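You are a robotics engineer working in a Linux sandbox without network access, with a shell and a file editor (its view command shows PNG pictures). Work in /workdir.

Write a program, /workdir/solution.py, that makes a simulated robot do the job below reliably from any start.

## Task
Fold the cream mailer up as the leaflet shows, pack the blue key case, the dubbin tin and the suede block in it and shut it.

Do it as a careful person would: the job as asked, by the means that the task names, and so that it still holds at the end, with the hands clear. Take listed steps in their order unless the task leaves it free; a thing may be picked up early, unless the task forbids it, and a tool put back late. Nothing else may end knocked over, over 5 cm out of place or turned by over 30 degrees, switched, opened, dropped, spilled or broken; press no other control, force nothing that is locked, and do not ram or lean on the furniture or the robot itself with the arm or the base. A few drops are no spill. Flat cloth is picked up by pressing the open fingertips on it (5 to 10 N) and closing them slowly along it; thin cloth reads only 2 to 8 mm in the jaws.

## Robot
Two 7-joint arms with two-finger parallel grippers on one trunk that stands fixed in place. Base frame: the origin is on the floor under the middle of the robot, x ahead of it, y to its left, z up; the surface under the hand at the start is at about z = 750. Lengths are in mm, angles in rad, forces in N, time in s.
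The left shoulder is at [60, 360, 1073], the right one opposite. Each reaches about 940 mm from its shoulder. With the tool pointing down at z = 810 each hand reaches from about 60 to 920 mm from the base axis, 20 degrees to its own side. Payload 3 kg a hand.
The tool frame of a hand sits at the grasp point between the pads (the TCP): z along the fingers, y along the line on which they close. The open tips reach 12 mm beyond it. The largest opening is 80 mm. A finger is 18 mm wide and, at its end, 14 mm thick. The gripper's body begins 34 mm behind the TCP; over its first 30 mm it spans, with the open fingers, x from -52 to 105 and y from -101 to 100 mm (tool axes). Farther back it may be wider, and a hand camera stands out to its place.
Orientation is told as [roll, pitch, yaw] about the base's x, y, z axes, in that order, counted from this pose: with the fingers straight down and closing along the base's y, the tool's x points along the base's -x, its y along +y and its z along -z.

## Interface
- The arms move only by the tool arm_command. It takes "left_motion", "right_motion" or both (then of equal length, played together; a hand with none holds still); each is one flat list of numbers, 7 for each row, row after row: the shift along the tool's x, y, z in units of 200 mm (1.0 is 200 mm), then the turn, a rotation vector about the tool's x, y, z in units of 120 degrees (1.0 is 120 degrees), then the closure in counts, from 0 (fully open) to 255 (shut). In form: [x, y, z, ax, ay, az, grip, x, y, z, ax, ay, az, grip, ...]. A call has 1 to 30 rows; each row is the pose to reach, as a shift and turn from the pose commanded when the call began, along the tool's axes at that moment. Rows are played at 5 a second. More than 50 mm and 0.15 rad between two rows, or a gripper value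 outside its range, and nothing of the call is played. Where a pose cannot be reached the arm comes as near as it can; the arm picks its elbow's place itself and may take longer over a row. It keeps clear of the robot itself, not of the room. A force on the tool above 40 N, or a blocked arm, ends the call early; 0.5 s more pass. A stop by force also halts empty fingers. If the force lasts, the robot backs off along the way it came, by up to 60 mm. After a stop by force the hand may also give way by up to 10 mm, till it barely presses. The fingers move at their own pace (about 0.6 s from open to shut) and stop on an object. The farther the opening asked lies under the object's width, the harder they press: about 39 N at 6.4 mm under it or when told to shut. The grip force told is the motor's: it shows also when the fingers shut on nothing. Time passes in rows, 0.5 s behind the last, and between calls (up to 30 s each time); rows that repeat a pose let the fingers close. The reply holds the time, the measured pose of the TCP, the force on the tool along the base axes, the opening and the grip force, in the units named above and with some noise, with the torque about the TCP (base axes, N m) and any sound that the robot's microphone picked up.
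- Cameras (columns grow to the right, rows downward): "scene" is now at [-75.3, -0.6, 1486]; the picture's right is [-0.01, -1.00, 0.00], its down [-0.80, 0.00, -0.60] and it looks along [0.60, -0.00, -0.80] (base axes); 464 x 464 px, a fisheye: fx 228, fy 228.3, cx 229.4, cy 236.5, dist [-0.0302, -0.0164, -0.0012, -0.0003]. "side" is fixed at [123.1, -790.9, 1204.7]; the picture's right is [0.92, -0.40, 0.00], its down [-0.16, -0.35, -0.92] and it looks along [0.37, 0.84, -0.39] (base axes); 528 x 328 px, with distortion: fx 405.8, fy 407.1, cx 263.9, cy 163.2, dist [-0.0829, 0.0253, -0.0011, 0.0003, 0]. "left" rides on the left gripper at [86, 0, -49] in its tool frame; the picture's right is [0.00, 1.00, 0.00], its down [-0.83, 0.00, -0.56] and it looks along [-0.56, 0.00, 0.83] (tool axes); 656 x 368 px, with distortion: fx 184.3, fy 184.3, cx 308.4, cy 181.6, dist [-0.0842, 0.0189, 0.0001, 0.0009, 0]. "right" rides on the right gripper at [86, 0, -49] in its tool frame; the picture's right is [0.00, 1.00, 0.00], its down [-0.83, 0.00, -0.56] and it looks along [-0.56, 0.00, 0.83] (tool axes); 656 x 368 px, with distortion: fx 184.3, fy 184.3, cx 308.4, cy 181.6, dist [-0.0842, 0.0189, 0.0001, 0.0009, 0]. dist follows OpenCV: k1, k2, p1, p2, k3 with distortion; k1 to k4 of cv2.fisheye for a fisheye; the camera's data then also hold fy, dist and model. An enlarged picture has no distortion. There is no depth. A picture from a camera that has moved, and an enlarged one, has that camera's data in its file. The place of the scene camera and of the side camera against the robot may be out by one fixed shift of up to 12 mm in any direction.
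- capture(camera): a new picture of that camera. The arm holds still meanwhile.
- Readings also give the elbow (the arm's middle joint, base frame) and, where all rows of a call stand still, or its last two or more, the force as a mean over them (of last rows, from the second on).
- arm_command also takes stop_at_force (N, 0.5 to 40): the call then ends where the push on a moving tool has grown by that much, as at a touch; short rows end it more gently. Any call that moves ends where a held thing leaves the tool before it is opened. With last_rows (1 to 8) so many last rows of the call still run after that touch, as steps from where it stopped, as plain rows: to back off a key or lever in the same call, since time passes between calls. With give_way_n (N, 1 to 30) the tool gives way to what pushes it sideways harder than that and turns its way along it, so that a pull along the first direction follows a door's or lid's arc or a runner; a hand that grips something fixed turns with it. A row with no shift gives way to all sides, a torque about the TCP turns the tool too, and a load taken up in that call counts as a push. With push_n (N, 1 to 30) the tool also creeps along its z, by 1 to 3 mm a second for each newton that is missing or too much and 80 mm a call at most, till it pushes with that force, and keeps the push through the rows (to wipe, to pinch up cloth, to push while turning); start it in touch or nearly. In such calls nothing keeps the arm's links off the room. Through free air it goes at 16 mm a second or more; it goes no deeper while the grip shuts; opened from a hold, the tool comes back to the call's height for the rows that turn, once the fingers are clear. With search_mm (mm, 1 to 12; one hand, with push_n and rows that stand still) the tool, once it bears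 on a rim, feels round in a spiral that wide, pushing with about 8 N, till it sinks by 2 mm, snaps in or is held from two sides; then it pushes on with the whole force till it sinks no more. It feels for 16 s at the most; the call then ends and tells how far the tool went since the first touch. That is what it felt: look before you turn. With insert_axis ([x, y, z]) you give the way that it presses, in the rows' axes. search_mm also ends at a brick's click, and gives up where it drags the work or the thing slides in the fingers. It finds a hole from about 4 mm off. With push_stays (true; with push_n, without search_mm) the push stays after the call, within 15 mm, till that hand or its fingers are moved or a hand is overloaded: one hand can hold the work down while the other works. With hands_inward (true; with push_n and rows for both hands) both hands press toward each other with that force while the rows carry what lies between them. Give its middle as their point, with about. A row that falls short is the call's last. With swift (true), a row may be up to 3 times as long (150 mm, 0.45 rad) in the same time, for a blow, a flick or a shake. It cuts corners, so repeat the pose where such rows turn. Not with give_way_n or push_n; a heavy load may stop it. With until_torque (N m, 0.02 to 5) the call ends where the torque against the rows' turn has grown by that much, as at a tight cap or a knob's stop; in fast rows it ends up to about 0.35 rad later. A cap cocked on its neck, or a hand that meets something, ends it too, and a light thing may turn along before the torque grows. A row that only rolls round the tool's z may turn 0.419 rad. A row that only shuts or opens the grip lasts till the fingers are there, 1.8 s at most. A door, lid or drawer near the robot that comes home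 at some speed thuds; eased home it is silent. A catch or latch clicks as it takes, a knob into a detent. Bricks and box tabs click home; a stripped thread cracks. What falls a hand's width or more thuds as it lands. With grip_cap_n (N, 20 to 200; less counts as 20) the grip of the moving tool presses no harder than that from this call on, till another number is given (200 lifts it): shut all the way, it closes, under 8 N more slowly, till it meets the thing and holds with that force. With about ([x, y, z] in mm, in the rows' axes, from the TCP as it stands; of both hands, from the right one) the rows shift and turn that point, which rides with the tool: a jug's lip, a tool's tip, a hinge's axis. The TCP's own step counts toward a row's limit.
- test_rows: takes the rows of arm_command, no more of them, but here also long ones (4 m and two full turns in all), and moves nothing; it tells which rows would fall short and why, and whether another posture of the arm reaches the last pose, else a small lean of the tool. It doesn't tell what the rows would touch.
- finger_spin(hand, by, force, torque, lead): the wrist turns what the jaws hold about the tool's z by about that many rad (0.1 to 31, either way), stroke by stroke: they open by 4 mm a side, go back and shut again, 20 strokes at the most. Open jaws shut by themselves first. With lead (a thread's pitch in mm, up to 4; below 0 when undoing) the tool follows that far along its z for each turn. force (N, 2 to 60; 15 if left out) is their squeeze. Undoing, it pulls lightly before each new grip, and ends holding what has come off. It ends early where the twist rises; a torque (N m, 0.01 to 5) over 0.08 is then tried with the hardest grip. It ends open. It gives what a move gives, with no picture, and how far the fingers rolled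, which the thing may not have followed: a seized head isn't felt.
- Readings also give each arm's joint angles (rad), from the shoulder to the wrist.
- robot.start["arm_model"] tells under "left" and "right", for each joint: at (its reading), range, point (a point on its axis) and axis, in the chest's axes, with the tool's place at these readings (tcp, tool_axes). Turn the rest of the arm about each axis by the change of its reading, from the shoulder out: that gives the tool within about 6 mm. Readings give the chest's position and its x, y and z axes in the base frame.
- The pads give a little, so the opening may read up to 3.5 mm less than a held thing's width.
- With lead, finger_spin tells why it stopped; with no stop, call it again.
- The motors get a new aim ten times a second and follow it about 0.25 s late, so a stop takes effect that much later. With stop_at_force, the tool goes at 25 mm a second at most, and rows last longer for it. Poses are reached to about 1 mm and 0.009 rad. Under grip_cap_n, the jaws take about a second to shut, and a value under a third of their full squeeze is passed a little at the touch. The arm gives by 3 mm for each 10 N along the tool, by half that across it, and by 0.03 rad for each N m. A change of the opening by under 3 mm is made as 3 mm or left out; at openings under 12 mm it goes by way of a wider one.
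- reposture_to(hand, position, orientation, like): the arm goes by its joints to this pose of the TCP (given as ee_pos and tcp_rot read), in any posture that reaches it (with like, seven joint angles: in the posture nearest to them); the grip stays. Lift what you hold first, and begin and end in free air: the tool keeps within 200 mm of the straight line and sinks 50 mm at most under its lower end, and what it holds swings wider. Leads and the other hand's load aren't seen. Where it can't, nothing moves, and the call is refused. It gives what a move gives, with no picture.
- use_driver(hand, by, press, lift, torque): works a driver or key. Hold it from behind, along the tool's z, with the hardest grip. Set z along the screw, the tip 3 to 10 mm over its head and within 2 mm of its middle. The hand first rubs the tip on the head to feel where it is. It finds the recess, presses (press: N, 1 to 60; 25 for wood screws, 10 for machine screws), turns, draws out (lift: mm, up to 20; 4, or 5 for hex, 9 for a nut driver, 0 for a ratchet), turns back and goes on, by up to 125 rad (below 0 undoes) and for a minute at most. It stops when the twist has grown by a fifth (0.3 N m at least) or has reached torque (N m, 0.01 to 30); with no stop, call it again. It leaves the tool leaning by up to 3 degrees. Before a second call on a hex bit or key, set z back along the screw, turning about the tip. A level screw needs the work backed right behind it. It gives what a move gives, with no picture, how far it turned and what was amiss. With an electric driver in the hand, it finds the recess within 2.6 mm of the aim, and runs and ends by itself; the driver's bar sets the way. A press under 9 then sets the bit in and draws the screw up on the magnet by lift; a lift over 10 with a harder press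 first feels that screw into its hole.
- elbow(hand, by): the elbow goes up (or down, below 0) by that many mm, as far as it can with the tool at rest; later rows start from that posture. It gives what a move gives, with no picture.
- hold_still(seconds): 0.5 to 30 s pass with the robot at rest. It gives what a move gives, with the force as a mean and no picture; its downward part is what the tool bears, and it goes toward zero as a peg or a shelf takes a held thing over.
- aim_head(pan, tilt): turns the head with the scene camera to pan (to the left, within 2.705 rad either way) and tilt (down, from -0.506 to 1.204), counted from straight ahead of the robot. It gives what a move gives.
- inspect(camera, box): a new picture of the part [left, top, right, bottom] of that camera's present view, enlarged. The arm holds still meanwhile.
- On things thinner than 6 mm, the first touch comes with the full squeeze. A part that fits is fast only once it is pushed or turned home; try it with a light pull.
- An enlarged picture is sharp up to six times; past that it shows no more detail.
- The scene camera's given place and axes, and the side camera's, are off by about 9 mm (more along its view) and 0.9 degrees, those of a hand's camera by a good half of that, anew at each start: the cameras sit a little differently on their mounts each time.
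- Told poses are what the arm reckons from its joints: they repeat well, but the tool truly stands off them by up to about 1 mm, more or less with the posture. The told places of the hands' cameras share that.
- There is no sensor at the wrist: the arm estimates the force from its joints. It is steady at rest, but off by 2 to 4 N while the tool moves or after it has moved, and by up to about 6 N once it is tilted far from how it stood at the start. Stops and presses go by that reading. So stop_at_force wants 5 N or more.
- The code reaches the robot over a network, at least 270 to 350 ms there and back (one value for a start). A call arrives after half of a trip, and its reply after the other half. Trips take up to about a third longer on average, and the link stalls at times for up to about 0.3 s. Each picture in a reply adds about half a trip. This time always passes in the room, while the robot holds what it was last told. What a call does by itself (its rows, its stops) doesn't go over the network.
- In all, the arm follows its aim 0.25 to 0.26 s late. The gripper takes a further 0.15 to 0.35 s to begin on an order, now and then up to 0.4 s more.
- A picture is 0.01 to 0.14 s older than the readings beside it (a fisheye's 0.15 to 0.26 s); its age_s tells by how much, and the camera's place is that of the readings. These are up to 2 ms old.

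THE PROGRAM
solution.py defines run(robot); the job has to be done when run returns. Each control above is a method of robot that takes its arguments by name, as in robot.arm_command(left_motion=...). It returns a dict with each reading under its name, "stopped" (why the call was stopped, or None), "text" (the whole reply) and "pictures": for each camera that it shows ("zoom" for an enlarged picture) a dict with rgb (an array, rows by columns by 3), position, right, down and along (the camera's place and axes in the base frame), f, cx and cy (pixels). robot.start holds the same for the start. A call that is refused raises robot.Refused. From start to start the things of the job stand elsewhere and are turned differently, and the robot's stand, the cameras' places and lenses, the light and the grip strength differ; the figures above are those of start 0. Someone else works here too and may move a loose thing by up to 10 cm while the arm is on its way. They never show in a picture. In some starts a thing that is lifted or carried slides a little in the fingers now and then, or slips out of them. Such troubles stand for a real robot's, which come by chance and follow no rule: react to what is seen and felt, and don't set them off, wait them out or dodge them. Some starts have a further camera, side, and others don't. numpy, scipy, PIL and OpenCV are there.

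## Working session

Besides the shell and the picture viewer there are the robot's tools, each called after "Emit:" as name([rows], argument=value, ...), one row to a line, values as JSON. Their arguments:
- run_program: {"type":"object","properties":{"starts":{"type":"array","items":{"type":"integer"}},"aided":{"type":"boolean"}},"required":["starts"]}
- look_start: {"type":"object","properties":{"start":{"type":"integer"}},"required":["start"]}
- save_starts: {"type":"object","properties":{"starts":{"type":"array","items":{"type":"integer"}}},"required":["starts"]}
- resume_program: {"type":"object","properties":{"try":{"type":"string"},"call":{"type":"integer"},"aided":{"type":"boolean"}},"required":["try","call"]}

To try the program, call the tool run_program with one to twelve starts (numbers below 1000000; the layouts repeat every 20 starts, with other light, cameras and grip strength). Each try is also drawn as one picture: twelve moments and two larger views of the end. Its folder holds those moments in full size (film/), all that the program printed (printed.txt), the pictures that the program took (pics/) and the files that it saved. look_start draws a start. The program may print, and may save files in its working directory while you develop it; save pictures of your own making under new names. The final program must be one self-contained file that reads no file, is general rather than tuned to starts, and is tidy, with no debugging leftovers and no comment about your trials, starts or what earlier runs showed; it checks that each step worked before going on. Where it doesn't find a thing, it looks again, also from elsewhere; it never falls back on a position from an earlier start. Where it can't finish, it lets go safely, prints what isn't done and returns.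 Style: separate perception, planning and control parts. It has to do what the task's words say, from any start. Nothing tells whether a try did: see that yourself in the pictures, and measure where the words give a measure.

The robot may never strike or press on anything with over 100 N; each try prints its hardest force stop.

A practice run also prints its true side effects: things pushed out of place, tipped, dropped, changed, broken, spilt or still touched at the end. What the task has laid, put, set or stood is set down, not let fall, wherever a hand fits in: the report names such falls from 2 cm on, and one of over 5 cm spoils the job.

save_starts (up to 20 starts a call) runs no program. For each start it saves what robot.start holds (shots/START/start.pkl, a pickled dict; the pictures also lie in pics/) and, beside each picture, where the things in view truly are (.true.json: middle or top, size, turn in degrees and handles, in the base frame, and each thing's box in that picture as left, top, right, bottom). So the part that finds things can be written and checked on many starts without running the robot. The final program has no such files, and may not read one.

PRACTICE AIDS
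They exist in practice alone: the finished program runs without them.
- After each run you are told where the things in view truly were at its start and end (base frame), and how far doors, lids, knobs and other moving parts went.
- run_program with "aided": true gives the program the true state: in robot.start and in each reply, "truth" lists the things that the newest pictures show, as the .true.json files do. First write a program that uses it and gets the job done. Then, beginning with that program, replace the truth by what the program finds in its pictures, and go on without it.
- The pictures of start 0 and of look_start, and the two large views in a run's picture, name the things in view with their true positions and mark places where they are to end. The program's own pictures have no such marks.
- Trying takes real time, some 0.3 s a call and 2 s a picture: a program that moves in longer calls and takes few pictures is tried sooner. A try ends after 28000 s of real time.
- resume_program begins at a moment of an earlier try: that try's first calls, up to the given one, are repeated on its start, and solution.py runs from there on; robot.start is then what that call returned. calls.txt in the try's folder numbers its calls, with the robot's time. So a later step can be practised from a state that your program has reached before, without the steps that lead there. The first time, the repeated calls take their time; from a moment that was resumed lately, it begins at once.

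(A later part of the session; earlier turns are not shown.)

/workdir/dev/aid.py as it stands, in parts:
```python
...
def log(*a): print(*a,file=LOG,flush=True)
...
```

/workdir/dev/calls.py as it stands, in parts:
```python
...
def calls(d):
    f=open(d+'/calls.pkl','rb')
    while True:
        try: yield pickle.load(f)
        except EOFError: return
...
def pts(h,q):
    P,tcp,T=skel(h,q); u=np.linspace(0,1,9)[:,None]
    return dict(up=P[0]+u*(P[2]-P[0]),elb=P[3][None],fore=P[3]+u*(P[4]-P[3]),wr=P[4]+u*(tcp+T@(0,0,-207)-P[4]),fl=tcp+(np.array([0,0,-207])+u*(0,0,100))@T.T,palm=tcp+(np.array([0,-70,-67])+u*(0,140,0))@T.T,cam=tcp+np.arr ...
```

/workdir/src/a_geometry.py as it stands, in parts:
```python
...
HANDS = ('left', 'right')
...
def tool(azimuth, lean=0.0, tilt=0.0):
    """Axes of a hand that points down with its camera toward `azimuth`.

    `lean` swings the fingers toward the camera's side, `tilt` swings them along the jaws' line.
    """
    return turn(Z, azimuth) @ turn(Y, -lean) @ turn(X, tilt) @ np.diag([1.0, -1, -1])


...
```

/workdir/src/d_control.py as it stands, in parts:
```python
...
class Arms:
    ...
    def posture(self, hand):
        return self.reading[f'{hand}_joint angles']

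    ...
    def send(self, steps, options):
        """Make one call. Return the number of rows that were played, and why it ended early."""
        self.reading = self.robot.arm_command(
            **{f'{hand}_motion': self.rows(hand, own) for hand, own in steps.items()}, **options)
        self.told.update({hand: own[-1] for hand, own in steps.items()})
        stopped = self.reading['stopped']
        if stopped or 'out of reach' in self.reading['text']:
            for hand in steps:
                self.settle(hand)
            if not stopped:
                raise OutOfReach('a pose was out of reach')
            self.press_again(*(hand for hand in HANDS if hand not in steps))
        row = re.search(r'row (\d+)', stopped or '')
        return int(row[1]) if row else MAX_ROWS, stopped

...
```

```bash
cd /workdir; cat dev/calls.py; cat > /tmp/pr.py <<'E'
import re,glob,pickle,sys
exec(open('/workdir/dev/calls.py').read())
for d in sorted(glob.glob('/workdir/runs/048_*')):
    L=open(d+'/log.txt').read().split('\n'); C={c[0]:c for c in calls(d)}
    for i,l in enumerate(L):
        if 'lever:1509' in l:
            n=int(l[1:].split()[0]); c=C[n]; h='left' if 'left_motion' in c[2] else 'right'; p=C[n-1][5]
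            told=c[3][h]; dz=np.array(p[h+'_ee_pos'])-told[0]
            R=Rotation.from_euler('xyz',p[h+'_tcp_rot']).as_matrix()@tool(180)
            res=re.findall(r' ([FT])=(\d+)',L[i+1]); mx=re.findall(r' ([FT])=(\d+)',l)
            print(d[-2:],n,h[0],'defl',np.round(dz@R,1),'F',np.round(np.array(p[h+'_contact_force'])@R),'tq',np.round(np.array(p[h+'_wrist_torque'])@R,2),'w %.1f g %.1f'%(p[h+'_grip_width'],p[h+'_finger_force']),'end g %.1f'%c[5][h+'_finger_force'],'!' if '!!' in l else '',mx[-1:] and mx[-1][0]+mx[-1][1],res[-1:] and res[-1][1])
E
python3 /tmp/pr.py | sed 's/  */ /g'
```

```text
import pickle,glob,sys,re
exec(''.join(open(f).read() for f in ('/workdir/src/a_geometry.py','/workdir/src/c_planning.py')))
np.set_printoptions(precision=0,suppress=True,linewidth=200)
ST=pickle.load(open('/workdir/shots/17/start.pkl','rb')); A={h:Arm(ST['arm_model'][h],ST['chest position']) for h in HANDS}
def calls(d):
    f=open(d+'/calls.pkl','rb')
    while True:
        try: yield pickle.load(f)
        except EOFError: return
def aims(kw,told,h):
    p,R,_=told[h]; return [Aim(p+R@r[:3]*200,R@Rotation.from_rotvec(r[3:6]*120,degrees=True).as_matrix(),80*(1-r[6]/255)) for r in np.reshape(kw[h+'_motion'],(-1,7))]
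import cv2
def skel(h,q):
    a=A[h]; R=np.eye(3); t=np.zeros(3); P=[]
    for i in range(7):
        p=R@a.points[i]+t; R=R@cv2.Rodrigues(a.axes[i]*(q[i]-a.zero[i]))[0]; t=p-R@a.points[i]; P.append(p)
    T=R@a.tool_axes; tcp=R@a.tcp+t
    return np.array(P),tcp,T
def pts(h,q):
    P,tcp,T=skel(h,q); u=np.linspace(0,1,9)[:,None]
    return dict(up=P[0]+u*(P[2]-P[0]),elb=P[3][None],fore=P[3]+u*(P[4]-P[3]),wr=P[4]+u*(tcp+T@(0,0,-207)-P[4]),fl=tcp+(np.array([0,0,-207])+u*(0,0,100))@T.T,palm=tcp+(np.array([0,-70,-67])+u*(0,140,0))@T.T,cam=tcp+np.array([[80,0,-60]])@T.T)
21 38 r defl [-1. -1. -9.] F [ 3. 9. -23.] tq [ 1. 0. -0.] w 64.6 g 0.1 end g 0.1 F38 14
21 51 r defl [-0. 0. -8.] F [ 1. 9. -22.] tq [ 1. -0. 0.] w 77.8 g 0.1 end g 0.2 ! F23 23
21 111 r defl [ 1. -1. -12.] F [ 5. 3. -21.] tq [-1. -0. -0.] w 59.6 g 2.1 end g 0.2 T9 9
21 125 r defl [ 1. -2. -12.] F [ 6. 1. -21.] tq [-1. -0. -0.] w 71.0 g 0.9 end g 0.1 T59 27
24 49 l defl [ 0. 1. -9.] F [ -5. -3. -23.] tq [-1. 0. 0.] w 64.6 g 0.0 end g 0.1 F8 8
24 63 l defl [ 1. 1. -10.] F [ -5. -5. -22.] tq [-1. -0. 0.] w 77.8 g 0.0 end g 0.1 F54 23
24 121 r defl [ 1. -2. -12.] F [ 5. 6. -21.] tq [-1. 0. -0.] w 59.5 g 1.7 end g 0.1 T3 3
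24 134 r defl [ -0. -2. -12.] F [ 5. 4. -21.] tq [-1. 0. -0.] w 59.8 g 2.5 end g 7.5 T41 16
24 147 r defl [ 1. -3. -10.] F [ 3. 2. -22.] tq [-1. 0. -0.] w 70.3 g 1.5 end g 0.0 T24 24
25 69 r defl [-0. -1. -9.] F [ 3. 5. -24.] tq [ 0. -0. -0.] w 64.8 g 0.0 end g 0.0 F11 11
25 83 r defl [ 0. -2. -9.] F [ 5. 7. -23.] tq [ 1. -0. 0.] w 77.3 g 0.0 end g 0.0 ! F13 13
25 98 r defl [ 1. -1. -8.] F [ 4. 5. -22.] tq [ 1. -0. -0.] w 75.8 g 0.0 end g 0.3 ! F21 21
27 50 r defl [ -1. -0. -10.] F [ 7. 4. -22.] tq [ 1. -0. 0.] w 65.7 g 0.1 end g 0.0 F5 5
27 63 r defl [ -1. -0. -10.] F [ 6. 4. -22.] tq [1. 0. 0.] w 65.0 g 0.1 end g 5.8 F45 19
27 77 r defl [ -1. 0. -10.] F [ 6. 7. -21.] tq [1. 0. 0.] w 74.6 g 0.0 end g 0.5 F53 23
27 134 r defl [ 1. -2. -12.] F [ 6. 6. -21.] tq [-1. 0. -0.] w 59.7 g 2.4 end g 0.1 T8 8
27 148 r defl [ 1. -2. -14.] F [ 7. 2. -22.] tq [-1. -0. -0.] w 72.3 g 2.7 end g 0.0 T57 26
28 49 l defl [ -0. 1. -10.] F [ 5. -8. -24.] tq [-1. -0. -0.] w 65.0 g 0.0 end g 0.0 F38 14
28 62 l defl [-0. -0. -8.] F [ 3. -10. -21.] tq [-1. -0. -0.] w 77.7 g 0.1 end g 0.0 F55 25
28 122 r defl [ 0. -2. -13.] F [ 6. 3. -22.] tq [-1. 0. 0.] w 59.5 g 1.8 end g 0.1 T6 6
28 136 r defl [ 1. -2. -14.] F [ 7. 1. -22.] tq [-1. 0. -0.] w 58.9 g 2.7 end g 3.1 T48 21
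29 62 l defl [-2. 0. -9.] F [ 4. -2. -22.] tq [0. 0. 0.] w 64.6 g 0.1 end g 0.0 [] []
29 77 l defl [ -1. 1. -10.] F [ 7. -0. -24.] tq [1. 0. 0.] w 65.3 g 0.0 end g 0.0 [] []
29 91 l defl [ -1. 0. -10.] F [ 6. 0. -24.] tq [1. 0. 0.] w 65.3 g 0.0 end g 0.0 [] []
29 105 l defl [-0. -0. -8.] F [ 7. -2. -22.] tq [1. 0. 0.] w 65.6 g 0.4 end g 0.1 [] []
29 120 l defl [-0. -0. -9.] F [ 7. 0. -22.] tq [1. 0. 0.] w 66.0 g 0.0 end g 1.7 ! [] []
29 135 l defl [ -0. -0. -10.] F [ 7. -1. -25.] tq [1. 0. 0.] w 64.9 g 0.0 end g 0.0 [] []
29 149 l defl [-1. 0. -9.] F [ 7. -2. -24.] tq [1. 0. 0.] w 65.6 g 0.0 end g 0.0 [] []
29 164 l defl [ -1. -0. -10.] F [ 6. -1. -22.] tq [1. 0. 0.] w 64.9 g 0.1 end g 0.2 [] []
29 180 l defl [ -1. 0. -10.] F [ 6. -1. -24.] tq [1. 0. 0.] w 64.9 g 0.1 end g 0.0 [] []
29 197 l defl [-1. 0. -9.] F [ 3. -3. -22.] tq [1. 0. 0.] w 65.6 g 0.4 end g 0.1 [] []
31 76 r defl [ 1. -1. -11.] F [ -6. 7. -23.] tq [ 1. -0. 0.] w 64.8 g 0.0 end g 0.0 [] []
31 90 r defl [ 2. -0. -10.] F [ -6. 4. -21.] tq [ 1. 0. -0.] w 65.2 g 0.1 end g 0.1 F1 1
31 106 r defl [ 1. -0. -10.] F [ -5. 8. -22.] tq [ 1. -0. 0.] w 65.2 g 0.1 end g 0.0 F11 11
31 119 r defl [ 1. -1. -9.] F [ -6. 6. -22.] tq [ 1. 0. -0.] w 77.8 g 0.0 end g 0.1 F48 19
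31 134 r defl [ 1. 1. -10.] F [ -7. 10. -21.] tq [1. 0. 0.] w 74.0 g 0.0 end g 0.6 ! F21 21
31 196 r defl [ -0. -2. -13.] F [ 7. 5. -21.] tq [-1. 0. 0.] w 59.5 g 1.8 end g 0.0 [] 79
31 209 r defl [ 0. -1. -11.] F [ 4. 3. -21.] tq [-0. -0. 0.] w 59.8 g 1.5 end g 0.0 [] 79
31 224 r defl [ -0. -2. -13.] F [ 8. 5. -21.] tq [-1. -0. 0.] w 60.0 g 1.8 end g 0.1 [] 79
31 240 r defl [ 1. -1. -14.] F [ 8. 2. -23.] tq [-1. 0. -0.] w 59.5 g 1.6 end g 0.1 [] 79
31 254 r defl [ -0. -2. -14.] F [ 8. 5. -22.] tq [-1. -0. 0.] w 59.8 g 2.6 end g 0.1 [] 79
31 270 r defl [ 1. -2. -13.] F [ 7. 2. -23.] tq [-1. -0. 0.] w 59.8 g 1.2 end g 0.1 T1 1
31 285 r defl [ -0. -2. -14.] F [ 7. 6. -22.] tq [-1. -0. 0.] w 60.2 g 2.6 end g 0.0 T6 6
31 299 r defl [ -1. -2. -13.] F [ 9. 5. -25.] tq [-1. -0. -0.] w 59.2 g 1.9 end g 5.5 T43 17
31 313 r defl [ 1. -3. -12.] F [ 8. -1. -23.] tq [-1. -0. -0.] w 70.5 g 2.0 end g 0.0 T59 27
33 49 l defl [ 0. 1. -9.] F [ 0. -4. -21.] tq [-1. -0. 0.] w 64.4 g 0.1 end g 0.0 F11 11
33 62 l defl [ 0. 1. -9.] F [ 2. -9. -22.] tq [-1. -0. 0.] w 77.8 g 0.1 end g 0.0 F55 24
33 121 r defl [ 1. -2. -14.] F [ 9. 5. -23.] tq [-1. -0. -0.] w 59.9 g 3.2 end g 0.1 T10 10
33 135 r defl [ 2. -2. -13.] F [ 5. 2. -22.] tq [-1. 0. -0.] w 71.7 g 2.1 end g 0.1 T59 27
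34 61 r defl [ -1. -1. -11.] F [ 3. 4. -23.] tq [-1. 0. -0.] w 66.1 g 1.4 end g 0.3 ! [] []
34 79 r defl [ -1. -1. -13.] F [ 7. 3. -23.] tq [-1. 0. -0.] w 65.8 g 1.5 end g 0.1 F1 1
34 94 r defl [ -1. -1. -11.] F [ 8. 3. -23.] tq [-1. 0. -0.] w 66.1 g 1.0 end g 0.0 [] []
34 110 r defl [ -1. 0. -12.] F [ 6. 4. -23.] tq [-1. 0. -0.] w 65.5 g 1.3 end g 0.0 [] []
34 125 r defl [ -1. 0. -11.] F [ 6. 2. -23.] tq [-1. 0. -0.] w 66.1 g 2.1 end g 0.2 [] []
34 139 r defl [ -0. -1. -12.] F [ 10. 2. -22.] tq [-1. 0. -0.] w 65.5 g 0.8 end g 0.1 [] []
34 152 r defl [ -1. -1. -11.] F [ 9. 4. -23.] tq [-1. 0. -0.] w 65.5 g 1.0 end g 0.1 ! [] []
34 170 r defl [ -1. -0. -11.] F [ 7. 4. -23.] tq [-1. -0. -0.] w 65.5 g 1.7 end g 0.0 [] []
34 183 r defl [ -1. -1. -10.] F [ 7. 2. -23.] tq [-1. 0. -0.] w 66.1 g 0.8 end g 0.2 [] []
34 197 r defl [ -1. 0. -12.] F [ 7. 3. -22.] tq [-1. 0. -0.] w 65.8 g 1.8 end g 0.1 [] []
35 51 r defl [ 0. -2. -10.] F [ 3. 7. -21.] tq [1. 0. 0.] w 64.9 g 0.1 end g 0.1 F6 6
35 64 r defl [ -0. -2. -10.] F [ 3. 8. -23.] tq [ 1. 0. -0.] w 64.9 g 0.1 end g 0.1 ! F8 8
35 79 r defl [ -0. -1. -10.] F [ 3. 7. -22.] tq [ 1. 0. -0.] w 76.0 g 0.1 end g 0.0 ! F22 22
35 139 r defl [ -0. -2. -14.] F [ 3. 2. -22.] tq [-1. 0. -0.] w 59.0 g 1.5 end g 0.0 [] 80
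35 153 r defl [ 0. -2. -14.] F [ 6. 5. -21.] tq [-1. 0. -0.] w 59.2 g 2.0 end g 0.1 T6 6
35 167 r defl [ -0. -2. -13.] F [ 7. 5. -23.] tq [-1. -0. -0.] w 59.4 g 2.3 end g 2.0 T49 21
36 51 r defl [ -1. -2. -10.] F [ 4. 8. -24.] tq [ 1. -0. -0.] w 65.5 g 0.1 end g 0.1 F9 9
36 64 r defl [ -0. -1. -10.] F [ 2. 11. -23.] tq [ 1. 0. -0.] w 78.1 g 0.1 end g 0.8 F55 24
```

```bash
cd /workdir; cat > /tmp/g.py <<'E'
import sys
exec(open('/workdir/dev/calls.py').read())
def rep(d,n):
    C={c[0]:c for c in calls('/workdir/runs/'+d)}; r=C[n][5]
    P={h:pts(h,np.array(r[h+'_joint angles'])) for h in HANDS}
    best=sorted((np.linalg.norm(a[:,None]-b,axis=2).min().round(),k,l) for k,a in P['left'].items() for l,b in P['right'].items())[:4]
    print(d,n,[(int(a),b,c) for a,b,c in best])
    for h in HANDS: print('  ',h,np.degrees(r[h+'_joint angles']),'elb',P[h]['elb'][0],'wr',P[h]['wr'][0],'fl',P[h]['fl'][0],'tcp',np.array(r[h+'_ee_pos']))
    t=r['text']; i=t.find('out of reach'); print('  ',t[i:i+200] if i>0 else '')
for a in sys.argv[1:]:
    d,n=a.split(':'); rep(d,int(n))
E
python3 /tmp/g.py 048_start25:147 048_start25:166 048_start25:173 048_start32:48; grep -c "out of reach" runs/048*/log.txt; grep -c " test " runs/048*/log.txt; sed -n '/STEP 1/,$p' runs/048_start32/log.txt | cut -c1-150 | sed -n 18,34p
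```

```text
048_start25 147 [(151, 'fore', 'fl'), (151, 'wr', 'fl'), (154, 'fore', 'wr'), (154, 'wr', 'wr')]
   left [  33.   16.    3.  156.   89.    8. -142.] elb [ 197.  264. 1353.] wr [299. 181. 983.] fl [353. 249. 969.] tcp [353. 207. 767.]
   right [ 27.  21.  25. 139. -22.  23. -19.] elb [ 210. -245. 1339.] wr [ 310.  -47. 1016.] fl [ 339.   36. 1016.] tcp [338.  36. 809.]
   out of reach, approached as far as the arm can: row 15 (row 15: the arm would meet the other arm; short by 7.0 mm and 0.0 rad)
right joints allow a turn about the tool's z of: [2.793, -0.524]
chest po
048_start25 166 [(150, 'fore', 'fl'), (150, 'wr', 'fl'), (154, 'fore', 'wr'), (154, 'wr', 'wr')]
   left [  33.   16.    3.  156.   90.    9. -142.] elb [ 198.  265. 1353.] wr [300. 182. 983.] fl [353. 250. 968.] tcp [353. 207. 767.]
   right [ 36.  20.  17. 140. -16.  22. -24.] elb [ 194. -235. 1343.] wr [ 302.  -44. 1017.] fl [ 337.   37. 1017.] tcp [337.  36. 810.]
   out of reach, approached as far as the arm can: row 15 (row 15: the arm would meet the other arm; short by 10.0 mm and 0.0 rad)
right joints allow a turn about the tool's z of: [2.793, -0.524]
chest p
048_start25 173 [(150, 'fore', 'fl'), (150, 'wr', 'fl'), (158, 'fore', 'wr'), (158, 'wr', 'wr')]
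   left [  33.   16.    3.  156.   89.    9. -142.] elb [ 197.  264. 1353.] wr [299. 181. 983.] fl [353. 249. 969.] tcp [353. 207. 767.]
   right [ 34.  17.  19. 140. -14.  24. -26.] elb [ 183. -244. 1352.] wr [ 300.  -44. 1034.] fl [ 336.   36. 1034.] tcp [337.  35. 828.]
   out of reach, approached as far as the arm can: row 1 (row 1: the arm would meet the other arm; short by 11.0 mm and 0.0 rad)
right_ee_pos: [337.3, 35.3, 827.5]
right_tcp_rot: [-0.005, 0.005, 1.588]
r
048_start32 48 [(165, 'palm', 'fl'), (165, 'palm', 'wr'), (181, 'cam', 'fl'), (181, 'cam', 'wr')]
   left [  8. -25.  -6. 133.  13.  71. -91.] elb [   4.  376. 1394.] wr [ 393.  353. 1350.] fl [ 481.  354. 1350.] tcp [ 481.  301. 1150.]
   right [44. 51. 25. 76. -1. 65. 62.] elb [ 247. -131. 1211.] wr [ 386.  207. 1067.] fl [ 425.  285. 1053.] tcp [352. 285. 859.]
   out of reach, approached as far as the arm can: row 6 (row 6: the arm would meet the other arm; short by 4.0 mm and 0.0 rad)
right joints allow a turn about the tool's z of: [0.0, 0.0]
chest position:
runs/048_start21/log.txt:0
runs/048_start24/log.txt:0
runs/048_start25/log.txt:8
runs/048_start27/log.txt:0
runs/048_start28/log.txt:0
runs/048_start29/log.txt:0
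runs/048_start31/log.txt:0
runs/048_start32/log.txt:4
runs/048_start33/log.txt:0
runs/048_start34/log.txt:0
runs/048_start35/log.txt:0
runs/048_start36/log.txt:5
runs/048_start21/log.txt:5
runs/048_start24/log.txt:0
runs/048_start25/log.txt:10
runs/048_start27/log.txt:2
runs/048_start28/log.txt:4
runs/048_start29/log.txt:0
runs/048_start31/log.txt:8
runs/048_start32/log.txt:0
runs/048_start33/log.txt:15
runs/048_start34/log.txt:0
runs/048_start35/log.txt:0
runs/048_start36/log.txt:10
#37 66s park:1461 R(351.5 115.6 5.5)(1 0 -0) w46.5 | (0 0 1) y0 t0  
#38 68s park:1465 R(351.4 115.4 105.0)(1 -1 -0) w71.5 | (0 0 1) y0 t0  
   dubbin tin at (567 -304 180) z8 tilt 0 
#40 75s stand_by:1209 R(341.1 30.1 389.0)(-0 -1 -0) w79.5 | (0 0 1) y0 t0  
#42 79s pick_up:1435 R(425.6 -55.2 100.8)(1 -0 -1) w53.5 | (0 0 1) y0 t0  
   suede block at (364 -391 9) z8 tilt 0 
#44 81s pick_up:1442 R(428.0 -70.1 64.0)(2 -1 1) w53.5 | (0 0 1) y0 t0  
#45 82s pick_up:1443 R(430.2 -82.0 28.2)(0 -0 -0) w53.5 | (0 0 1) y0 t0  
#46 85s pick_up:1444 R(431.9 -89.8 7.9)(-1 -1 0) w27.2 | (0 0 1) y0 t0  
#47 93s park:1461 R(-246.9 -115.8 8.1)(0 -2 -0) w27.2 | (0 0 1) y0 t0  
#48 95s park:1465 R(-245.2 -82.5 97.6)(1 -1 -1) w54.2 | (0 0 1) y0 t0  right hand out of reach, approached as far as the arm can: row 6 (row 6: the ar
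#49 97s back_off:1287 R(-245.4 -82.6 97.6)(1 -1 -0) w79.2 | (0 0 1) y0 t0  right hand out of reach, approached as far as the arm can: row 1 (row 1: th
#50 98s back_off:1287 R(-245.4 -82.6 97.6)(1 -1 -0) w79.2 | (0 0 1) y0 t0  right hand out of reach, approached as far as the arm can: row 1 (row 1: th
   look 0.0s at (439.2 43.2 -87.7) 
#55 102s stand_by:1209 R(-245.7 -81.6 97.6)(1 -1 -1) w79.2 | (0 -0 1) y-0 t0  right hand out of reach, approached as far as the arm can: row 1 (row 1:
FAILED Refused('it found no way there; nothing moved')
#56 104s back_off:1287 L(-252.3 51.6 394.7)(0 1 -2) w80.0 | (0 -0 1) y-0 t0  
```

```bash
cd /workdir; sed -n '/STEP 5/,$p' runs/048_start21/log.txt | cut -c1-200 | sed -n 1,45p
```

```text
== STEP 5 roll the right wall over (call 215)
   look 0.0s at (494.0 1.0 -90.0) B=67 F=73 T=27 lb=79 lf=86 rb=79 rf=86
#220 424s reposture left (-45 -33 38 131 35 81 -109) (17 -26 -13 134 10 70 -88) (17 -26 -13 134 10 70 -88) 
#222 428s hold_front:1630 L(-101.4 -70.8 121.5)(-2 -0 -0) w54.0 | (0 0 1) y0 t0 B=67 F=73 T=27 lb=79 lf=86 rf=86 
#223 430s hold_front:1631 L(-61.1 -55.9 37.9)(-2 -0 3) w2.8 | (-2 1 2) y0 t0 B=68 F=90 lb=79 lf=86 rb=79 rf=86 
#224 433s reposture right (-1 -25 3 133 17 72 -94) (28 -27 -22 134 5 70 -84) (28 -27 -22 134 5 70 -84) 
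#226 437s raise_flat_wall:1641 R(238.2 -11.0 90.2)(2 0 0) w0.0 | (-2 0 2) y0 t0 B=68 F=90 lb=79 lf=86 rf=86 
#227 438s raise_flat_wall:1642 L(-69.5 -56.2 43.7)(-1 -1 2) w2.8 R(238.7 -10.3 45.9)(3 1 -0) w0.0 | (-4 0 20) y0 t12 B=69 F=89 lO=11 lb=79 lf=86 rf=86 
#228 440s raise_flat_wall:1644 R(217.1 -10.3 44.2)(3 -2 -1) w0.0 | (-4 0 20) y0 t11 B=69 F=89 lO=11 lb=79 lf=86 rf=86 
#229 442s raise_flat_wall:1645 L(-61.4 -56.0 37.9)(-3 -2 4) w2.8 R(207.0 -9.9 44.6)(6 1 -1) w0.0 | (-2 0 2) y0 t0 B=69 F=90 lb=79 lf=86 rI=8 rO=19 rT=9 rb=79 rf=86 
#230 444s raise_flat_wall:1647 R(95.8 -10.5 105.9)(4 1 -2) w0.0 | (-2 0 2) y0 t0 F=89 lb=79 lf=86 rI=5 rO=89 rT=6 rb=89 rf=89 
#231 448s roll:1678 R(251.4 -20.2 160.2)(2 -0 -0) w0.0 | (-1 1 2) y0 t0 B=69 F=89 lb=79 lf=86 rI=1 rT=1 rf=86 
#232 450s leave_front:1634 L(-110.2 -56.8 123.9)(-2 -1 0) w55.7 | (-1 1 1) y0 t0 B=69 F=80 lb=79 lf=86 rI=1 rT=1 
#233 453s stand_by:1209 L(-297.1 -14.7 388.2)(-2 -1 1) w79.7 | (-1 1 1) y0 t0 B=69 F=80 T=27 rI=1 rO=41 rT=1 rb=79 rf=86 
#234 457s stand_by:1209 R(299.1 -13.7 388.2)(0 1 -1) w80.0 | (-1 1 1) y0 t0 T=27 lb=79 lf=86 rI=1 rO=41 rT=1 rb=79 
   look 0.1s at (495.0 2.1 -90.0) B=69 F=80 T=27 lb=79 lf=86 rO=41 rb=79 rf=86
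#240 464s roll:1683 L(-198.9 -40.2 199.8)(-2 -0 -0) w79.7 | (0 -0 1) y0 t0 B=69 F=80 T=27 lb=79 lf=86 rf=86 
#241 469s roll:1684 L(-87.6 1.0 76.4)(-6 -1 -2) w79.7 | (0 -0 1) y0 t0 B=69 F=80 T=27 lb=79 lf=86 rf=86 
#242 472s roll:1686 L(-87.3 1.3 68.6)(-6 -2 6) w40.2 | (0 -1 1) y1 t0 B=84 F=80 T=27 lb=79 lf=86 rf=86 
#243 473s roll:1687 L(-87.3 1.4 68.5)(-7 -3 9) w40.0 | (0 -1 1) y1 t0 B=84 F=80 T=27 lb=79 lf=86 rf=86 
#244 475s reposture right (52 -35 -42 134 -9 70 -72) (28 -27 -22 134 5 70 -84) (28 -27 -22 134 5 70 -84) 
#246 479s roll:1688 L(-87.1 1.4 68.4)(-6 -2 9) w40.0 R(249.6 -21.3 160.5)(1 -0 1) w0.0 | (0 -1 1) y1 t0 B=84 F=80 lb=79 lf=86 rI=1 rT=1 
#247 483s roll:1689 L(-87.3 1.4 68.4)(-6 -3 9) w39.8 R(94.7 -9.5 105.7)(4 -1 -0) w0.0 | (0 -1 2) y0 t0 lb=79 lf=87 rI=5 rO=90 rT=6 rb=90 rf=90 
#248 485s roll_and_lock:1651 R(81.7 -9.1 63.7)(4 1 2) w51.4 | (-1 -1 1) y0 t0 lb=83 lf=89 rI=33 rO=90 rT=52 rb=90 rf=91 
#249 490s roll_and_lock:1652 R(88.7 -9.5 27.0)(-4 -0 -0) w8.9 | (-2 -1 2) y0 t0 F=81 lb=81 lf=88 rI=115 rO=90 rT=64 rb=89 rf=89 
#250 494s roll_and_lock:1654 R(89.6 -9.8 20.6)(0 -1 5) w8.9 | (-1 -1 1) y0 t0 F=81 lb=79 lf=87 rI=117 rO=90 rT=62 rb=89 rf=89 
#251 496s roll_and_lock:1657 R(89.5 -9.7 20.5)(4 -8 30) w8.9 | (-1 -1 1) y0 t0 F=81 lb=79 lf=87 rI=117 rO=90 rT=62 rb=89 rf=89 
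#252 499s roll_and_lock:1654 R(89.8 -9.1 20.7)(1 -1 3) w8.9 | (-1 0 1) y1 t0 F=81 lb=79 lf=86 rI=117 rO=90 rT=62 rb=89 rf=89 
#253 502s roll_and_lock:1657 R(89.7 -9.1 20.7)(7 -8 28) w8.9 | (-1 0 1) y1 t0 F=81 lb=79 lf=86 rI=117 rO=90 rT=62 rb=89 rf=89 
#254 505s roll_and_lock:1654 L(-87.4 1.4 68.2)(-5 -1 8) w39.8 R(89.8 -9.8 20.7)(-2 -2 3) w8.9 | (-1 0 1) y1 t0 F=81 lb=80 lf=87 rI=116 rO=90 rT=62 rb=89 rf=89 
#255 507s roll_and_lock:1657 R(89.7 -9.8 20.6)(4 -9 28) w8.9 | (-1 0 1) y1 t0 F=81 lb=80 lf=87 rI=116 rO=90 rT=62 rb=89 rf=89 
#256 509s roll_and_lock:1662 R(90.0 -9.7 20.6)(-0 -2 6) w15.1 | (-1 0 1) y1 t0 F=81 lb=80 lf=86 rI=113 rO=89 rT=62 rb=89 rf=89 
#257 511s roll_and_lock:1664 R(88.7 -9.0 19.5)(5 -8 29) w14.9 | (-1 0 1) y1 t0 F=82 lb=79 lf=86 rI=106 rO=90 rT=69 rb=90 rf=90 
#258 515s roll_and_lock:1666 L(-87.5 1.3 68.2)(-5 -2 8) w39.8 R(99.0 -19.2 107.5)(1 -1 0) w49.9 | (0 -0 1) y1 t0 lb=79 lf=86 rI=70 rO=51 rT=37 rb=83 rf=86 
#259 518s stand_by:1209 R(297.6 -14.2 386.9)(0 1 0) w79.9 | (0 -0 2) y1 t0 B=86 F=82 T=27 lb=79 lf=86 rf=86 
#260 524s roll:1691 L(-199.4 -39.5 200.7)(-2 -0 1) w80.0 | (0 -0 1) y1 t0 B=81 F=80 T=27 lb=78 lf=86 
#261 527s stand_by:1209 L(-295.8 -15.3 387.9)(-1 -2 1) w80.0 | (0 -0 1) y1 t0 T=27 lb=78 lf=86 rI=70 rO=50 rT=37 rf=86 
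   look 0.1s at (494.7 2.1 -89.0) B=81 F=80 T=27 lb=78 lf=86 rI=70 rO=50 rT=37 rb=83 rf=86
#266 test left hand would fall short: row 5, 6, 7, 8, 9, 10, 11, 12, 13, 14, 15, 16, 17, 18, 19, 20, 21, 22 (row 5: joint 5 at its end (1 is at the shoulder); short by 35.0 mm and 
#267 533s reposture left (19 -26 -15 134 9 70 -88) (48 -33 -38 134 -6 70 -75) (48 -33 -38 134 -6 70 -74) 
#268 test left hand would fall short: row 5, 6, 7, 8, 9, 10, 11, 12, 13, 14, 15, 16, 17, 18, 19, 20, 21, 22 (row 5: joint 5 at its end (1 is at the shoulder); short by 35.0 mm and 
#269 536s reposture left (48 -33 -38 134 -6 70 -74) (-15 -26 15 133 22 74 -99) (-15 -26 14 133 22 74 -98) 
#270 test left hand would fall short: row 5, 6, 7, 8, 9, 10, 11, 12, 13, 14, 15, 16, 17, 18, 19, 20, 21, 22 (row 5: joint 5 at its end (1 is at the shoulder); short by 36.0 mm and 
#271 540s reposture left (-15 -26 14 133 22 74 -98) (73 -51 -55 132 -27 76 -56) (71 -49 -54 133 -25 75 -58) 
#272 test left hand would fall short: row 5, 6, 7, 8, 9, 10, 11, 12, 13, 14, 15, 16, 17, 18, 19, 20, 21, 22 (row 5: joint 5 at its end (1 is at the shoulder); short by 35.0 mm and 
```

```bash
cd /workdir; for s in 28 33 35 24 27 31; do echo "== $s"; sed -n '/STEP 5/,/STEP 7/p' runs/048_start$s/log.txt | grep -E "roll_and_lock:16(51|52|54|57|62|64)|STEP 6|roll:168[67]" | sed -E 's/ [0-9]+s roll_and_lock:16/ :/; s/ (lb|lf|rb|rf|T)=[0-9]+//g; s/ t0//; s/L\(-8[67][^|]*(R\()/\1/; s/R\(6[0-9][^|]*\|/|/' | cut -c1-140 | head -15; done
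```

```text
== 28
#255 503s roll:1686 L(-87.7 -0.0 68.6)(-3 2 8) w39.9 | (0 -1 1) y0 B=84 F=82 
#259 :51 R(80.9 -10.5 63.9)(3 0 3) w52.4 | (-1 0 1) y0 rI=12 rO=90 rT=70 
#260 :52 R(87.2 -10.5 28.0)(-3 3 -2) w10.9 | (-3 0 1) y0 F=83 rI=109 rO=89 rT=69 !! stopped in row 16 (right hand): the held thing left the 
#262 :52 R(87.8 -9.7 28.4)(-6 2 0) w8.8 | (-3 0 1) y0 F=84 rI=112 rO=90 rT=67 
#263 :54 R(89.4 -9.7 21.3)(-5 4 2) w9.0 | (-1 0 1) y0 F=84 rI=109 rO=89 rT=70 
#264 :57 R(89.3 -9.7 21.2)(2 -6 29) w9.0 | (-1 0 1) y0 F=84 rI=109 rO=90 rT=70 
#265 :54 R(89.9 -10.0 20.2)(-0 3 2) w9.0 | (-1 0 2) y0 F=84 rI=110 rO=90 rT=69 
#266 :57 R(89.7 -10.1 20.1)(6 -6 27) w9.2 | (-1 0 1) y0 F=84 rI=110 rO=90 rT=69 
#268 :54 R(90.0 -10.2 20.7)(-1 2 1) w9.0 | (-1 0 2) y0 F=84 rI=111 rO=90 rT=68 
#269 :57 R(89.8 -10.1 20.6)(5 -6 25) w9.0 | (-1 0 1) y0 F=84 rI=111 rO=90 rT=68 
#271 :62 R(89.5 -9.9 20.1)(-4 2 3) w15.1 | (-1 0 1) y0 F=84 rI=106 rO=89 rT=69 
#272 :64 R(88.1 -9.4 19.5)(4 -9 26) w15.1 | (-1 0 1) y0 F=84 rI=105 rO=90 rT=70 
#290 585s roll:1686 L(-87.6 0.7 68.3)(-2 4 5) w39.8 | (0 2 2) y0 B=82 F=85 
#291 587s roll:1687 L(-87.6 1.1 68.0)(-3 4 8) w39.8 | (0 2 1) y0 B=81 F=86 
#292 588s roll:1687 L(-87.6 1.9 67.7)(-3 4 10) w39.4 | (0 2 1) y0 B=81 F=87 
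== 33
#270 527s roll:1686 L(-87.7 0.2 68.6)(-1 -1 15) w39.2 | (0 -1 1) y0 B=84 F=81 
#271 528s roll:1687 L(-87.7 0.2 68.5)(-1 -2 18) w39.2 | (0 -1 1) y0 B=84 F=81 
#276 :51 R(81.8 -8.9 63.8)(4 0 -0) w51.8 | (0 -1 1) y0 F=81 
#277 :52 R(90.4 -8.9 28.6)(3 1 0) w3.1 | (0 -1 1) y0 F=81 
#278 :54 R(89.5 -9.9 20.4)(2 0 1) w3.9 | (0 -1 1) y0 F=81 
#279 :57 R(89.6 -9.6 10.6)(1 1 1) w3.9 | (0 -1 1) y0 F=81 
#319 631s roll:1686 L(-88.2 1.4 68.0)(0 0 16) w39.8 | (1 0 1) y0 B=86 F=87 
#320 633s roll:1687 L(-88.2 1.4 68.0)(-0 0 19) w39.5 | (1 0 1) y0 B=86 F=87 
#325 :51 R(82.0 -10.2 63.3)(3 -0 1) w52.4 | (-0 0 1) y1 rI=11 rO=90 rT=71 
#326 :52 R(84.4 -9.9 28.4)(3 -0 4) w21.6 | (-1 0 2) y0 F=87 rI=79 rO=90 rT=84 !! stopped in row 13 (left hand): the force on the tool passed
#328 :52 R(87.4 -9.9 28.4)(-6 -1 6) w9.0 | (-3 0 1) y0 F=88 rI=108 rO=89 rT=72 
#329 :54 R(89.2 -10.2 19.8)(-4 -1 -2) w9.2 | (-1 0 2) y0 F=88 rI=100 rO=89 rT=79 
#330 :57 R(89.3 -9.9 19.1)(2 -7 22) w9.2 | (-1 0 1) y0 F=88 rI=100 rO=90 rT=79 heard: click, click 
#333 :62 R(90.0 -10.3 19.1)(-1 -0 1) w15.1 | (-1 0 1) y0 F=88 rI=98 rO=89 rT=80 
#334 :64 R(88.1 -9.6 17.9)(2 -6 21) w15.1 | (-1 0 1) y0 F=88 rI=90 rO=90 rT=89 
== 35
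#287 542s roll:1686 L(-86.3 0.4 68.7)(-4 -2 8) w39.9 | (0 -0 1) y1 B=84 F=83 
#292 :51 L(-85.4 0.5 68.3)(-1 -1 9) w40.1 R(81.3 -10.9 63.4)(0 2 0) w52.5 | (0 -0 1) y1 rI=11 rO=90 rT=71 
#293 :52 R(88.5 -11.7 28.2)(-4 -0 1) w9.0 | (-2 -1 1) y0 F=84 rI=113 rO=90 rT=66 
#294 :54 R(89.8 -11.5 20.2)(-1 2 -2) w9.0 | (-1 -1 1) y1 F=85 rI=111 rO=90 rT=68 
#295 :57 R(89.5 -11.1 20.1)(5 -6 22) w9.0 | (-1 -0 1) y1 F=85 rI=111 rO=90 rT=68 
#298 :62 R(89.8 -11.1 19.0)(0 2 -1) w15.1 | (-1 -0 1) y1 F=85 rI=99 rO=89 rT=79 
#299 :64 R(88.1 -9.7 17.6)(1 -4 20) w15.1 | (-1 -0 1) y1 F=85 rI=91 rO=90 rT=88 
== STEP 6 roll the left wall over (call 309)
#320 :51 L(-81.0 -8.8 63.5)(-0 0 2) w51.7 | (0 -0 2) y0 F=90 lI=12 lO=90 lT=71 rI=90 rO=89 rT=88 
#321 :52 L(-89.6 -9.0 29.6)(0 -1 6) w9.0 | (1 -0 2) y0 F=90 lI=106 lO=89 lT=74 rI=90 rO=89 rT=88 
#322 :54 L(-89.7 -9.2 20.2)(-0 1 0) w9.2 | (0 -0 2) y0 F=90 lI=102 lO=89 lT=77 rI=90 rO=89 rT=88 
#323 :57 L(-89.3 -9.0 19.9)(-5 -6 25) w9.0 | (1 -0 2) y0 F=90 lI=101 lO=90 lT=78 rI=90 rO=89 rT=88 
#326 :62 L(-89.2 -9.5 19.3)(0 1 1) w15.1 | (1 -0 2) y0 F=90 lI=98 lO=89 lT=80 rI=90 rO=89 rT=88 
#327 :64 L(-87.8 -9.2 18.0)(-0 -3 21) w15.1 | (1 -0 2) y0 F=90 lI=91 lO=90 lT=89 rI=90 rO=89 rT=88 
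== 24
#265 514s roll:1686 L(-87.5 1.1 68.0)(-1 -1 10) w39.6 | (1 -1 1) y1 B=86 F=83 
#269 :51 R(81.4 -9.4 64.5)(1 -1 4) w52.3 | (-1 -1 1) y0 rI=11 rO=90 rT=70 
#270 :52 R(88.7 -9.4 29.1)(-5 -2 2) w9.1 | (-1 -1 1) y0 F=85 rI=113 rO=90 rT=66 
#271 :54 R(89.7 -9.8 20.9)(-3 -2 4) w9.1 | (-0 -1 1) y0 F=85 rI=110 rO=90 rT=69 
#272 :57 R(89.5 -9.8 20.7)(3 -8 27) w9.1 | (-0 -1 1) y0 F=85 rI=109 rO=90 rT=70 
#274 :54 R(90.1 -9.4 20.7)(0 0 2) w9.1 | (1 -1 2) y0 F=86 rI=100 rO=89 rT=79 
#275 :57 R(90.1 -9.5 19.4)(5 -7 23) w9.1 | (1 -1 1) y0 F=86 rI=100 rO=90 rT=79 
#277 :54 R(90.1 -9.6 19.9)(0 0 2) w9.1 | (1 -2 2) y0 F=86 rI=100 rO=89 rT=79 
#278 :57 R(90.0 -9.5 19.0)(5 -7 25) w9.1 | (1 -2 1) y0 F=86 rI=100 rO=90 rT=79 
#280 :62 R(90.0 -9.4 18.9)(-1 -1 2) w15.1 | (1 -1 1) y0 F=86 rI=100 rO=89 rT=79 
#281 :64 R(88.4 -9.3 17.7)(1 -5 22) w15.1 | (1 -1 1) y0 F=86 rI=91 rO=90 rT=88 
== STEP 6 roll the left wall over (call 291)
#302 :51 L(-80.5 -9.6 63.9)(1 1 4) w51.6 | (0 1 2) y0 F=90 lI=12 lO=90 lT=70 rI=90 rO=89 rT=88 
#303 :52 L(-89.5 -9.9 28.9)(3 3 6) w9.1 | (0 1 2) y0 F=89 lI=110 lO=90 lT=69 rI=90 rO=89 rT=88 
#304 :54 L(-89.7 -10.1 20.1)(1 2 1) w9.1 | (0 1 2) y0 F=89 lI=109 lO=90 lT=70 rI=90 rO=89 rT=88 
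== 27
#268 501s roll:1686 L(-88.1 0.8 68.6)(-3 1 10) w39.9 | (-0 0 1) y0 B=86 F=87 
#273 :51 R(81.9 -8.7 62.9)(1 1 3) w52.1 | (-0 0 1) y0 rI=10 rO=90 rT=73 
#274 :52 R(88.9 -8.3 28.8)(-7 -1 5) w8.9 | (-1 1 1) y0 F=87 rI=111 rO=90 rT=69 
#275 :54 R(90.1 -8.9 20.8)(-1 1 3) w8.9 | (-0 0 1) y0 F=88 rI=110 rO=90 rT=69 
#276 :57 R(89.9 -8.7 20.6)(5 -8 30) w8.9 | (-0 0 1) y0 F=88 rI=110 rO=90 rT=70 
#277 :54 R(90.5 -8.8 20.3)(-1 0 2) w8.9 | (-0 0 1) y0 F=88 rI=111 rO=90 rT=69 
#278 :57 R(90.4 -8.6 20.2)(5 -10 29) w8.9 | (-0 0 1) y0 F=88 rI=110 rO=90 rT=69 
#279 :54 R(90.4 -8.2 20.1)(-0 -1 2) w8.9 | (-0 0 1) y0 F=89 rI=109 rO=90 rT=70 
#280 :57 R(90.2 -8.1 20.0)(4 -7 23) w8.9 | (-0 0 1) y0 F=89 rI=109 rO=90 rT=70 
#282 :62 R(90.2 -8.7 19.0)(-0 0 1) w14.9 | (-0 0 1) y0 F=89 rI=99 rO=89 rT=79 
#283 :64 R(88.5 -8.5 17.8)(2 -3 21) w14.9 | (-0 0 1) y0 F=89 rI=91 rO=90 rT=89 heard: click, click 
== STEP 6 roll the left wall over (call 293)
#305 :51 L(-80.1 -9.1 63.8)(1 -1 4) w52.1 | (0 0 2) y0 F=89 lI=11 lO=90 lT=70 rI=90 rO=89 rT=89 
#306 :52 L(-88.8 -8.7 29.8)(-0 1 6) w8.9 | (1 0 1) y0 F=90 lI=111 lO=90 lT=68 rI=90 rO=89 rT=89 
#307 :54 L(-89.4 -8.6 20.7)(-0 2 3) w8.9 | (0 0 1) y0 F=89 lI=108 lO=89 lT=71 rI=90 rO=89 rT=89 
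== 31
#445 826s roll:1686 L(-86.0 -0.0 68.3)(-0 -0 7) w39.0 | (0 -1 1) y0 B=84 F=83 
#446 827s roll:1687 L(-86.0 -0.3 68.1)(2 0 9) w39.0 | (0 -1 2) y0 B=84 F=83 
#450 :51 L(-85.4 -0.6 68.1)(2 -0 9) w39.0 R(81.7 -10.7 63.8)(3 -2 4) w52.0 | (0 -1 1) y0 rI=11 rO=90 rT=71 
#451 :52 L(-85.6 -0.2 67.8)(2 -0 8) w39.2 R(88.8 -11.1 28.3)(-4 1 2) w9.0 | (-2 -1 1) y0 F=84 rI=110 rO=89 rT=69 
#452 :54 R(90.0 -11.1 20.3)(1 -1 3) w9.0 | (0 -1 1) y0 F=84 rI=110 rO=90 rT=69 
#453 :57 R(90.1 -10.5 18.7)(5 -7 24) w9.2 | (0 -0 1) y0 F=84 rI=102 rO=89 rT=77 
#455 :62 R(89.8 -11.5 18.8)(0 -1 2) w15.2 | (0 -1 1) y0 F=85 rI=99 rO=89 rT=80 
#456 :64 R(88.0 -8.8 17.2)(2 -7 22) w15.2 | (0 -0 1) y0 F=85 rI=91 rO=90 rT=88 
== STEP 6 roll the left wall over (call 466)
#478 :51 L(-80.8 -9.7 63.4)(-1 -0 2) w51.8 | (1 1 1) y0 F=89 lI=12 lO=90 lT=70 rI=90 rO=89 rT=88 
#479 :52 L(-89.5 -9.5 29.0)(2 -2 6) w9.2 | (1 1 2) y0 F=89 lI=108 lO=89 lT=72 rI=90 rO=89 rT=88 
#480 :54 L(-89.3 -10.7 19.5)(-0 -1 -0) w9.2 | (1 1 2) y0 F=89 lI=103 lO=89 lT=77 rI=90 rO=89 rT=88 
#481 :57 L(-89.3 -10.5 18.6)(-5 -7 23) w9.2 | (1 1 2) y0 F=89 lI=99 lO=90 lT=80 rI=90 rO=89 rT=88 heard: click, click 
#484 :62 L(-89.7 -10.1 18.4)(-1 -1 2) w15.2 | (1 1 2) y0 F=89 lI=95 lO=89 lT=83 rI=90 rO=89 rT=88 
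#485 :64 L(-88.4 -9.6 17.2)(-0 -7 20) w15.2 | (1 1 2) y0 F=89 lI=91 lO=90 lT=89 rI=90 rO=89 rT=88 
```

```bash
cd /workdir; sed -n '/STEP 6/,$p' runs/048_start27/log.txt | sed -E 's/ (lb|lf|rb|rf|T|rI|rO|rT)=[0-9]+//g; s/ t0//; s/R\(6[0-9][^|]*\|/|/' | cut -c1-150 | sed -n 12,44p; echo; grep -E "#27[1-7] " runs/048_start33/log.txt | cut -c1-200; sed -n '/STEP 5/,$p' runs/048_start33/log.txt | grep -E "look|ff" | head -5
```

```text
#306 588s roll_and_lock:1652 L(-88.8 -8.7 29.8)(-0 1 6) w8.9 | (1 0 1) y0 F=90 lI=111 lO=90 lT=68 
#307 592s roll_and_lock:1654 L(-89.4 -8.6 20.7)(-0 2 3) w8.9 | (0 0 1) y0 F=89 lI=108 lO=89 lT=71 
#308 594s roll_and_lock:1657 L(-89.3 -8.6 20.6)(-6 -8 29) w8.9 | (0 -0 1) y0 F=89 lI=108 lO=90 lT=71 
#309 597s roll_and_lock:1654 L(-89.3 -8.8 20.2)(-2 -1 2) w8.9 | (1 0 2) y0 F=90 lI=109 lO=90 lT=70 
#310 599s roll_and_lock:1657 L(-89.1 -8.7 20.1)(-6 -8 25) w8.9 | (1 0 1) y0 F=90 lI=109 lO=90 lT=70 
#311 601s roll_and_lock:1658 L(-89.0 -8.6 20.0)(-7 -9 30) w8.9 | (1 0 1) y0 F=90 lI=109 lO=90 lT=71 
#312 604s roll_and_lock:1654 L(-89.4 -8.8 20.2)(2 1 1) w8.9 | (0 0 2) y0 F=90 lI=109 lO=90 lT=70 
#313 606s roll_and_lock:1657 L(-89.2 -8.6 20.1)(-4 -8 27) w8.9 | (0 0 1) y0 F=89 lI=109 lO=90 lT=70 
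#314 607s roll_and_lock:1658 L(-89.1 -8.5 20.1)(-4 -7 31) w8.9 | (1 0 1) y0 F=89 lI=109 lO=90 lT=70 
#315 609s roll_and_lock:1662 L(-89.2 -8.7 20.1)(1 -1 4) w14.9 | (0 0 1) y0 F=89 lI=109 lO=89 lT=69 
#316 611s roll_and_lock:1664 L(-88.2 -8.7 19.6)(-4 -5 29) w14.9 | (0 0 1) y0 F=90 lI=109 lO=90 lT=69 
#317 614s roll_and_lock:1666 L(-99.9 -20.5 108.6)(1 -1 0) w50.2 | (0 0 2) y0 F=90 lI=109 lO=89 lT=69 
#318 618s stand_by:1209 L(-293.6 -12.4 387.7)(-0 -1 0) w79.9 | (0 0 2) y0 B=87 F=90 lI=108 
#319 621s leave_front:1634 R(109.0 -56.2 124.1)(-1 1 0) w55.4 | (0 0 1) y0 B=87 F=90 lT=69 
#320 624s stand_by:1209 R(300.0 -12.2 388.8)(-0 0 -0) w79.5 | (0 0 1) y0 lI=108 lO=89 lT=69 
   look 0.1s at (493.7 2.7 -90.0) B=87 F=90 lI=108 lO=89 lT=69
== STEP 7 pack the things (call 324)
#325 629s reposture left (53 -35 -43 133 -9 70 -72) (11 -25 -8 134 12 71 -90) (12 -25 -9 134 12 70 -90) 
#327 633s put_in:1727 L(-259.4 -31.3 135.1)(0 -0 -1) w79.9 | (-0 0 1) y0 B=87 F=90 lI=108 lO=89 lT=69 
#328 635s pick_up:1435 L(-271.8 151.5 104.3)(1 -2 0) w73.9 | (-0 0 1) y0 B=87 lI=108 lO=89 lT=69 
   blue key case at (645 274 -180) z8 tilt 0 
#330 637s pick_up:1442 L(-271.7 151.3 64.2)(0 -1 -0) w73.9 | (-0 0 1) y0 B=87 F=90 lI=108 lO=89 lT=69 
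#331 638s pick_up:1443 L(-271.4 151.2 26.9)(0 1 2) w73.9 | (-0 0 1) y0 B=87 F=90 lI=108 lO=89 lT=69 
#332 641s pick_up:1444 L(-271.1 151.6 5.0)(1 0 1) w49.2 | (-0 0 1) y0 B=87 F=90 lI=108 lO=89 lT=69 
#333 646s put_in:1732 L(-40.6 0.9 23.7)(0 -2 1) w48.8 | (-0 0 3) y0 t1 B=87 F=90 lI=108 lO=89 lT=69 
#334 650s put_in:1735 L(-259.4 -29.8 135.5)(1 -1 -0) w79.9 | (-0 0 1) y0 B=87 F=90 L=-1 lI=108 lO=89 lT=69 
#335 654s stand_by:1209 L(-292.9 -13.5 388.5)(-0 -1 -1) w79.9 | (-0 0 1) y0 L=-1 lI=108 lO=89 lT=69 
   look 0.1s at (494.0 2.7 -90.0) B=87 F=90 lI=108 lO=89 lT=69
   blue key case at (494 45 -179) z11 tilt 0 
#343 662s put_in:1727 R(259.3 -29.9 134.8)(-1 -0 1) w79.5 | (-0 0 1) y0 B=87 F=90 L=-1 
#344 664s pick_up:1435 R(299.5 146.4 103.5)(-1 0 -1) w71.6 | (-0 0 1) y0 B=87 F=90 L=-1 
   dubbin tin at (640 -297 -144) z8 tilt 0 
#346 667s pick_up:1442 R(300.1 145.9 65.0)(0 1 0) w71.6 | (-0 0 1) y0 B=87 F=90 L=-1 

#271 528s roll:1687 L(-87.7 0.2 68.5)(-1 -2 18) w39.2 | (0 -1 1) y0 t0 B=84 F=81 T=27 lb=80 lf=88 rf=85 
#272 530s reposture right (46 -32 -37 134 -4 70 -75) (21 -26 -17 134 8 70 -87) (21 -26 -16 134 8 70 -86) 
#274 534s roll:1688 L(-87.6 0.1 68.4)(-1 -1 17) w39.2 R(249.6 -20.2 159.9)(1 -1 -2) w0.0 | (0 -1 1) y0 t0 B=84 F=81 T=27 lb=80 lf=88 
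#275 538s roll:1689 L(-87.5 0.1 68.4)(-0 -0 17) w39.2 R(94.4 -8.5 106.4)(3 2 -2) w0.0 | (0 -1 1) y0 t0 B=84 lb=80 lf=88 rb=79 rf=85 
#276 540s roll_and_lock:1651 L(-87.5 0.1 68.4)(-0 -1 17) w39.2 R(81.8 -8.9 63.8)(4 0 -0) w51.8 | (0 -1 1) y0 t0 F=81 lb=80 lf=88 rb=79 rf=85 
#277 546s roll_and_lock:1652 L(-87.4 0.1 68.4)(-1 -1 17) w39.2 R(90.4 -8.9 28.6)(3 1 0) w3.1 | (0 -1 1) y0 t0 F=81 lb=80 lf=88 rb=79 rf=89 
   look 0.1s at (493.3 35.9 -89.0) B=68 F=74 T=27 lb=80 lf=88 rb=79 rf=85
   look 0.1s at (494.8 36.4 -89.0) B=70 F=80 T=27 lb=79 lf=87 rb=79 rf=85
   look 0.1s at (493.8 35.9 -89.0) B=84 F=80 T=27 lb=79 lf=88 rb=78 rf=86
   look 0.1s at (494.8 36.9 -89.0) B=77 F=80 T=27 lb=79 lf=87 rO=41 rb=79 rf=85
   look 0.0s at (495.0 38.0 -89.0) B=88 F=89 T=27 lb=79 lf=87 rI=89 rO=89 rT=90 rb=89 rf=89
```

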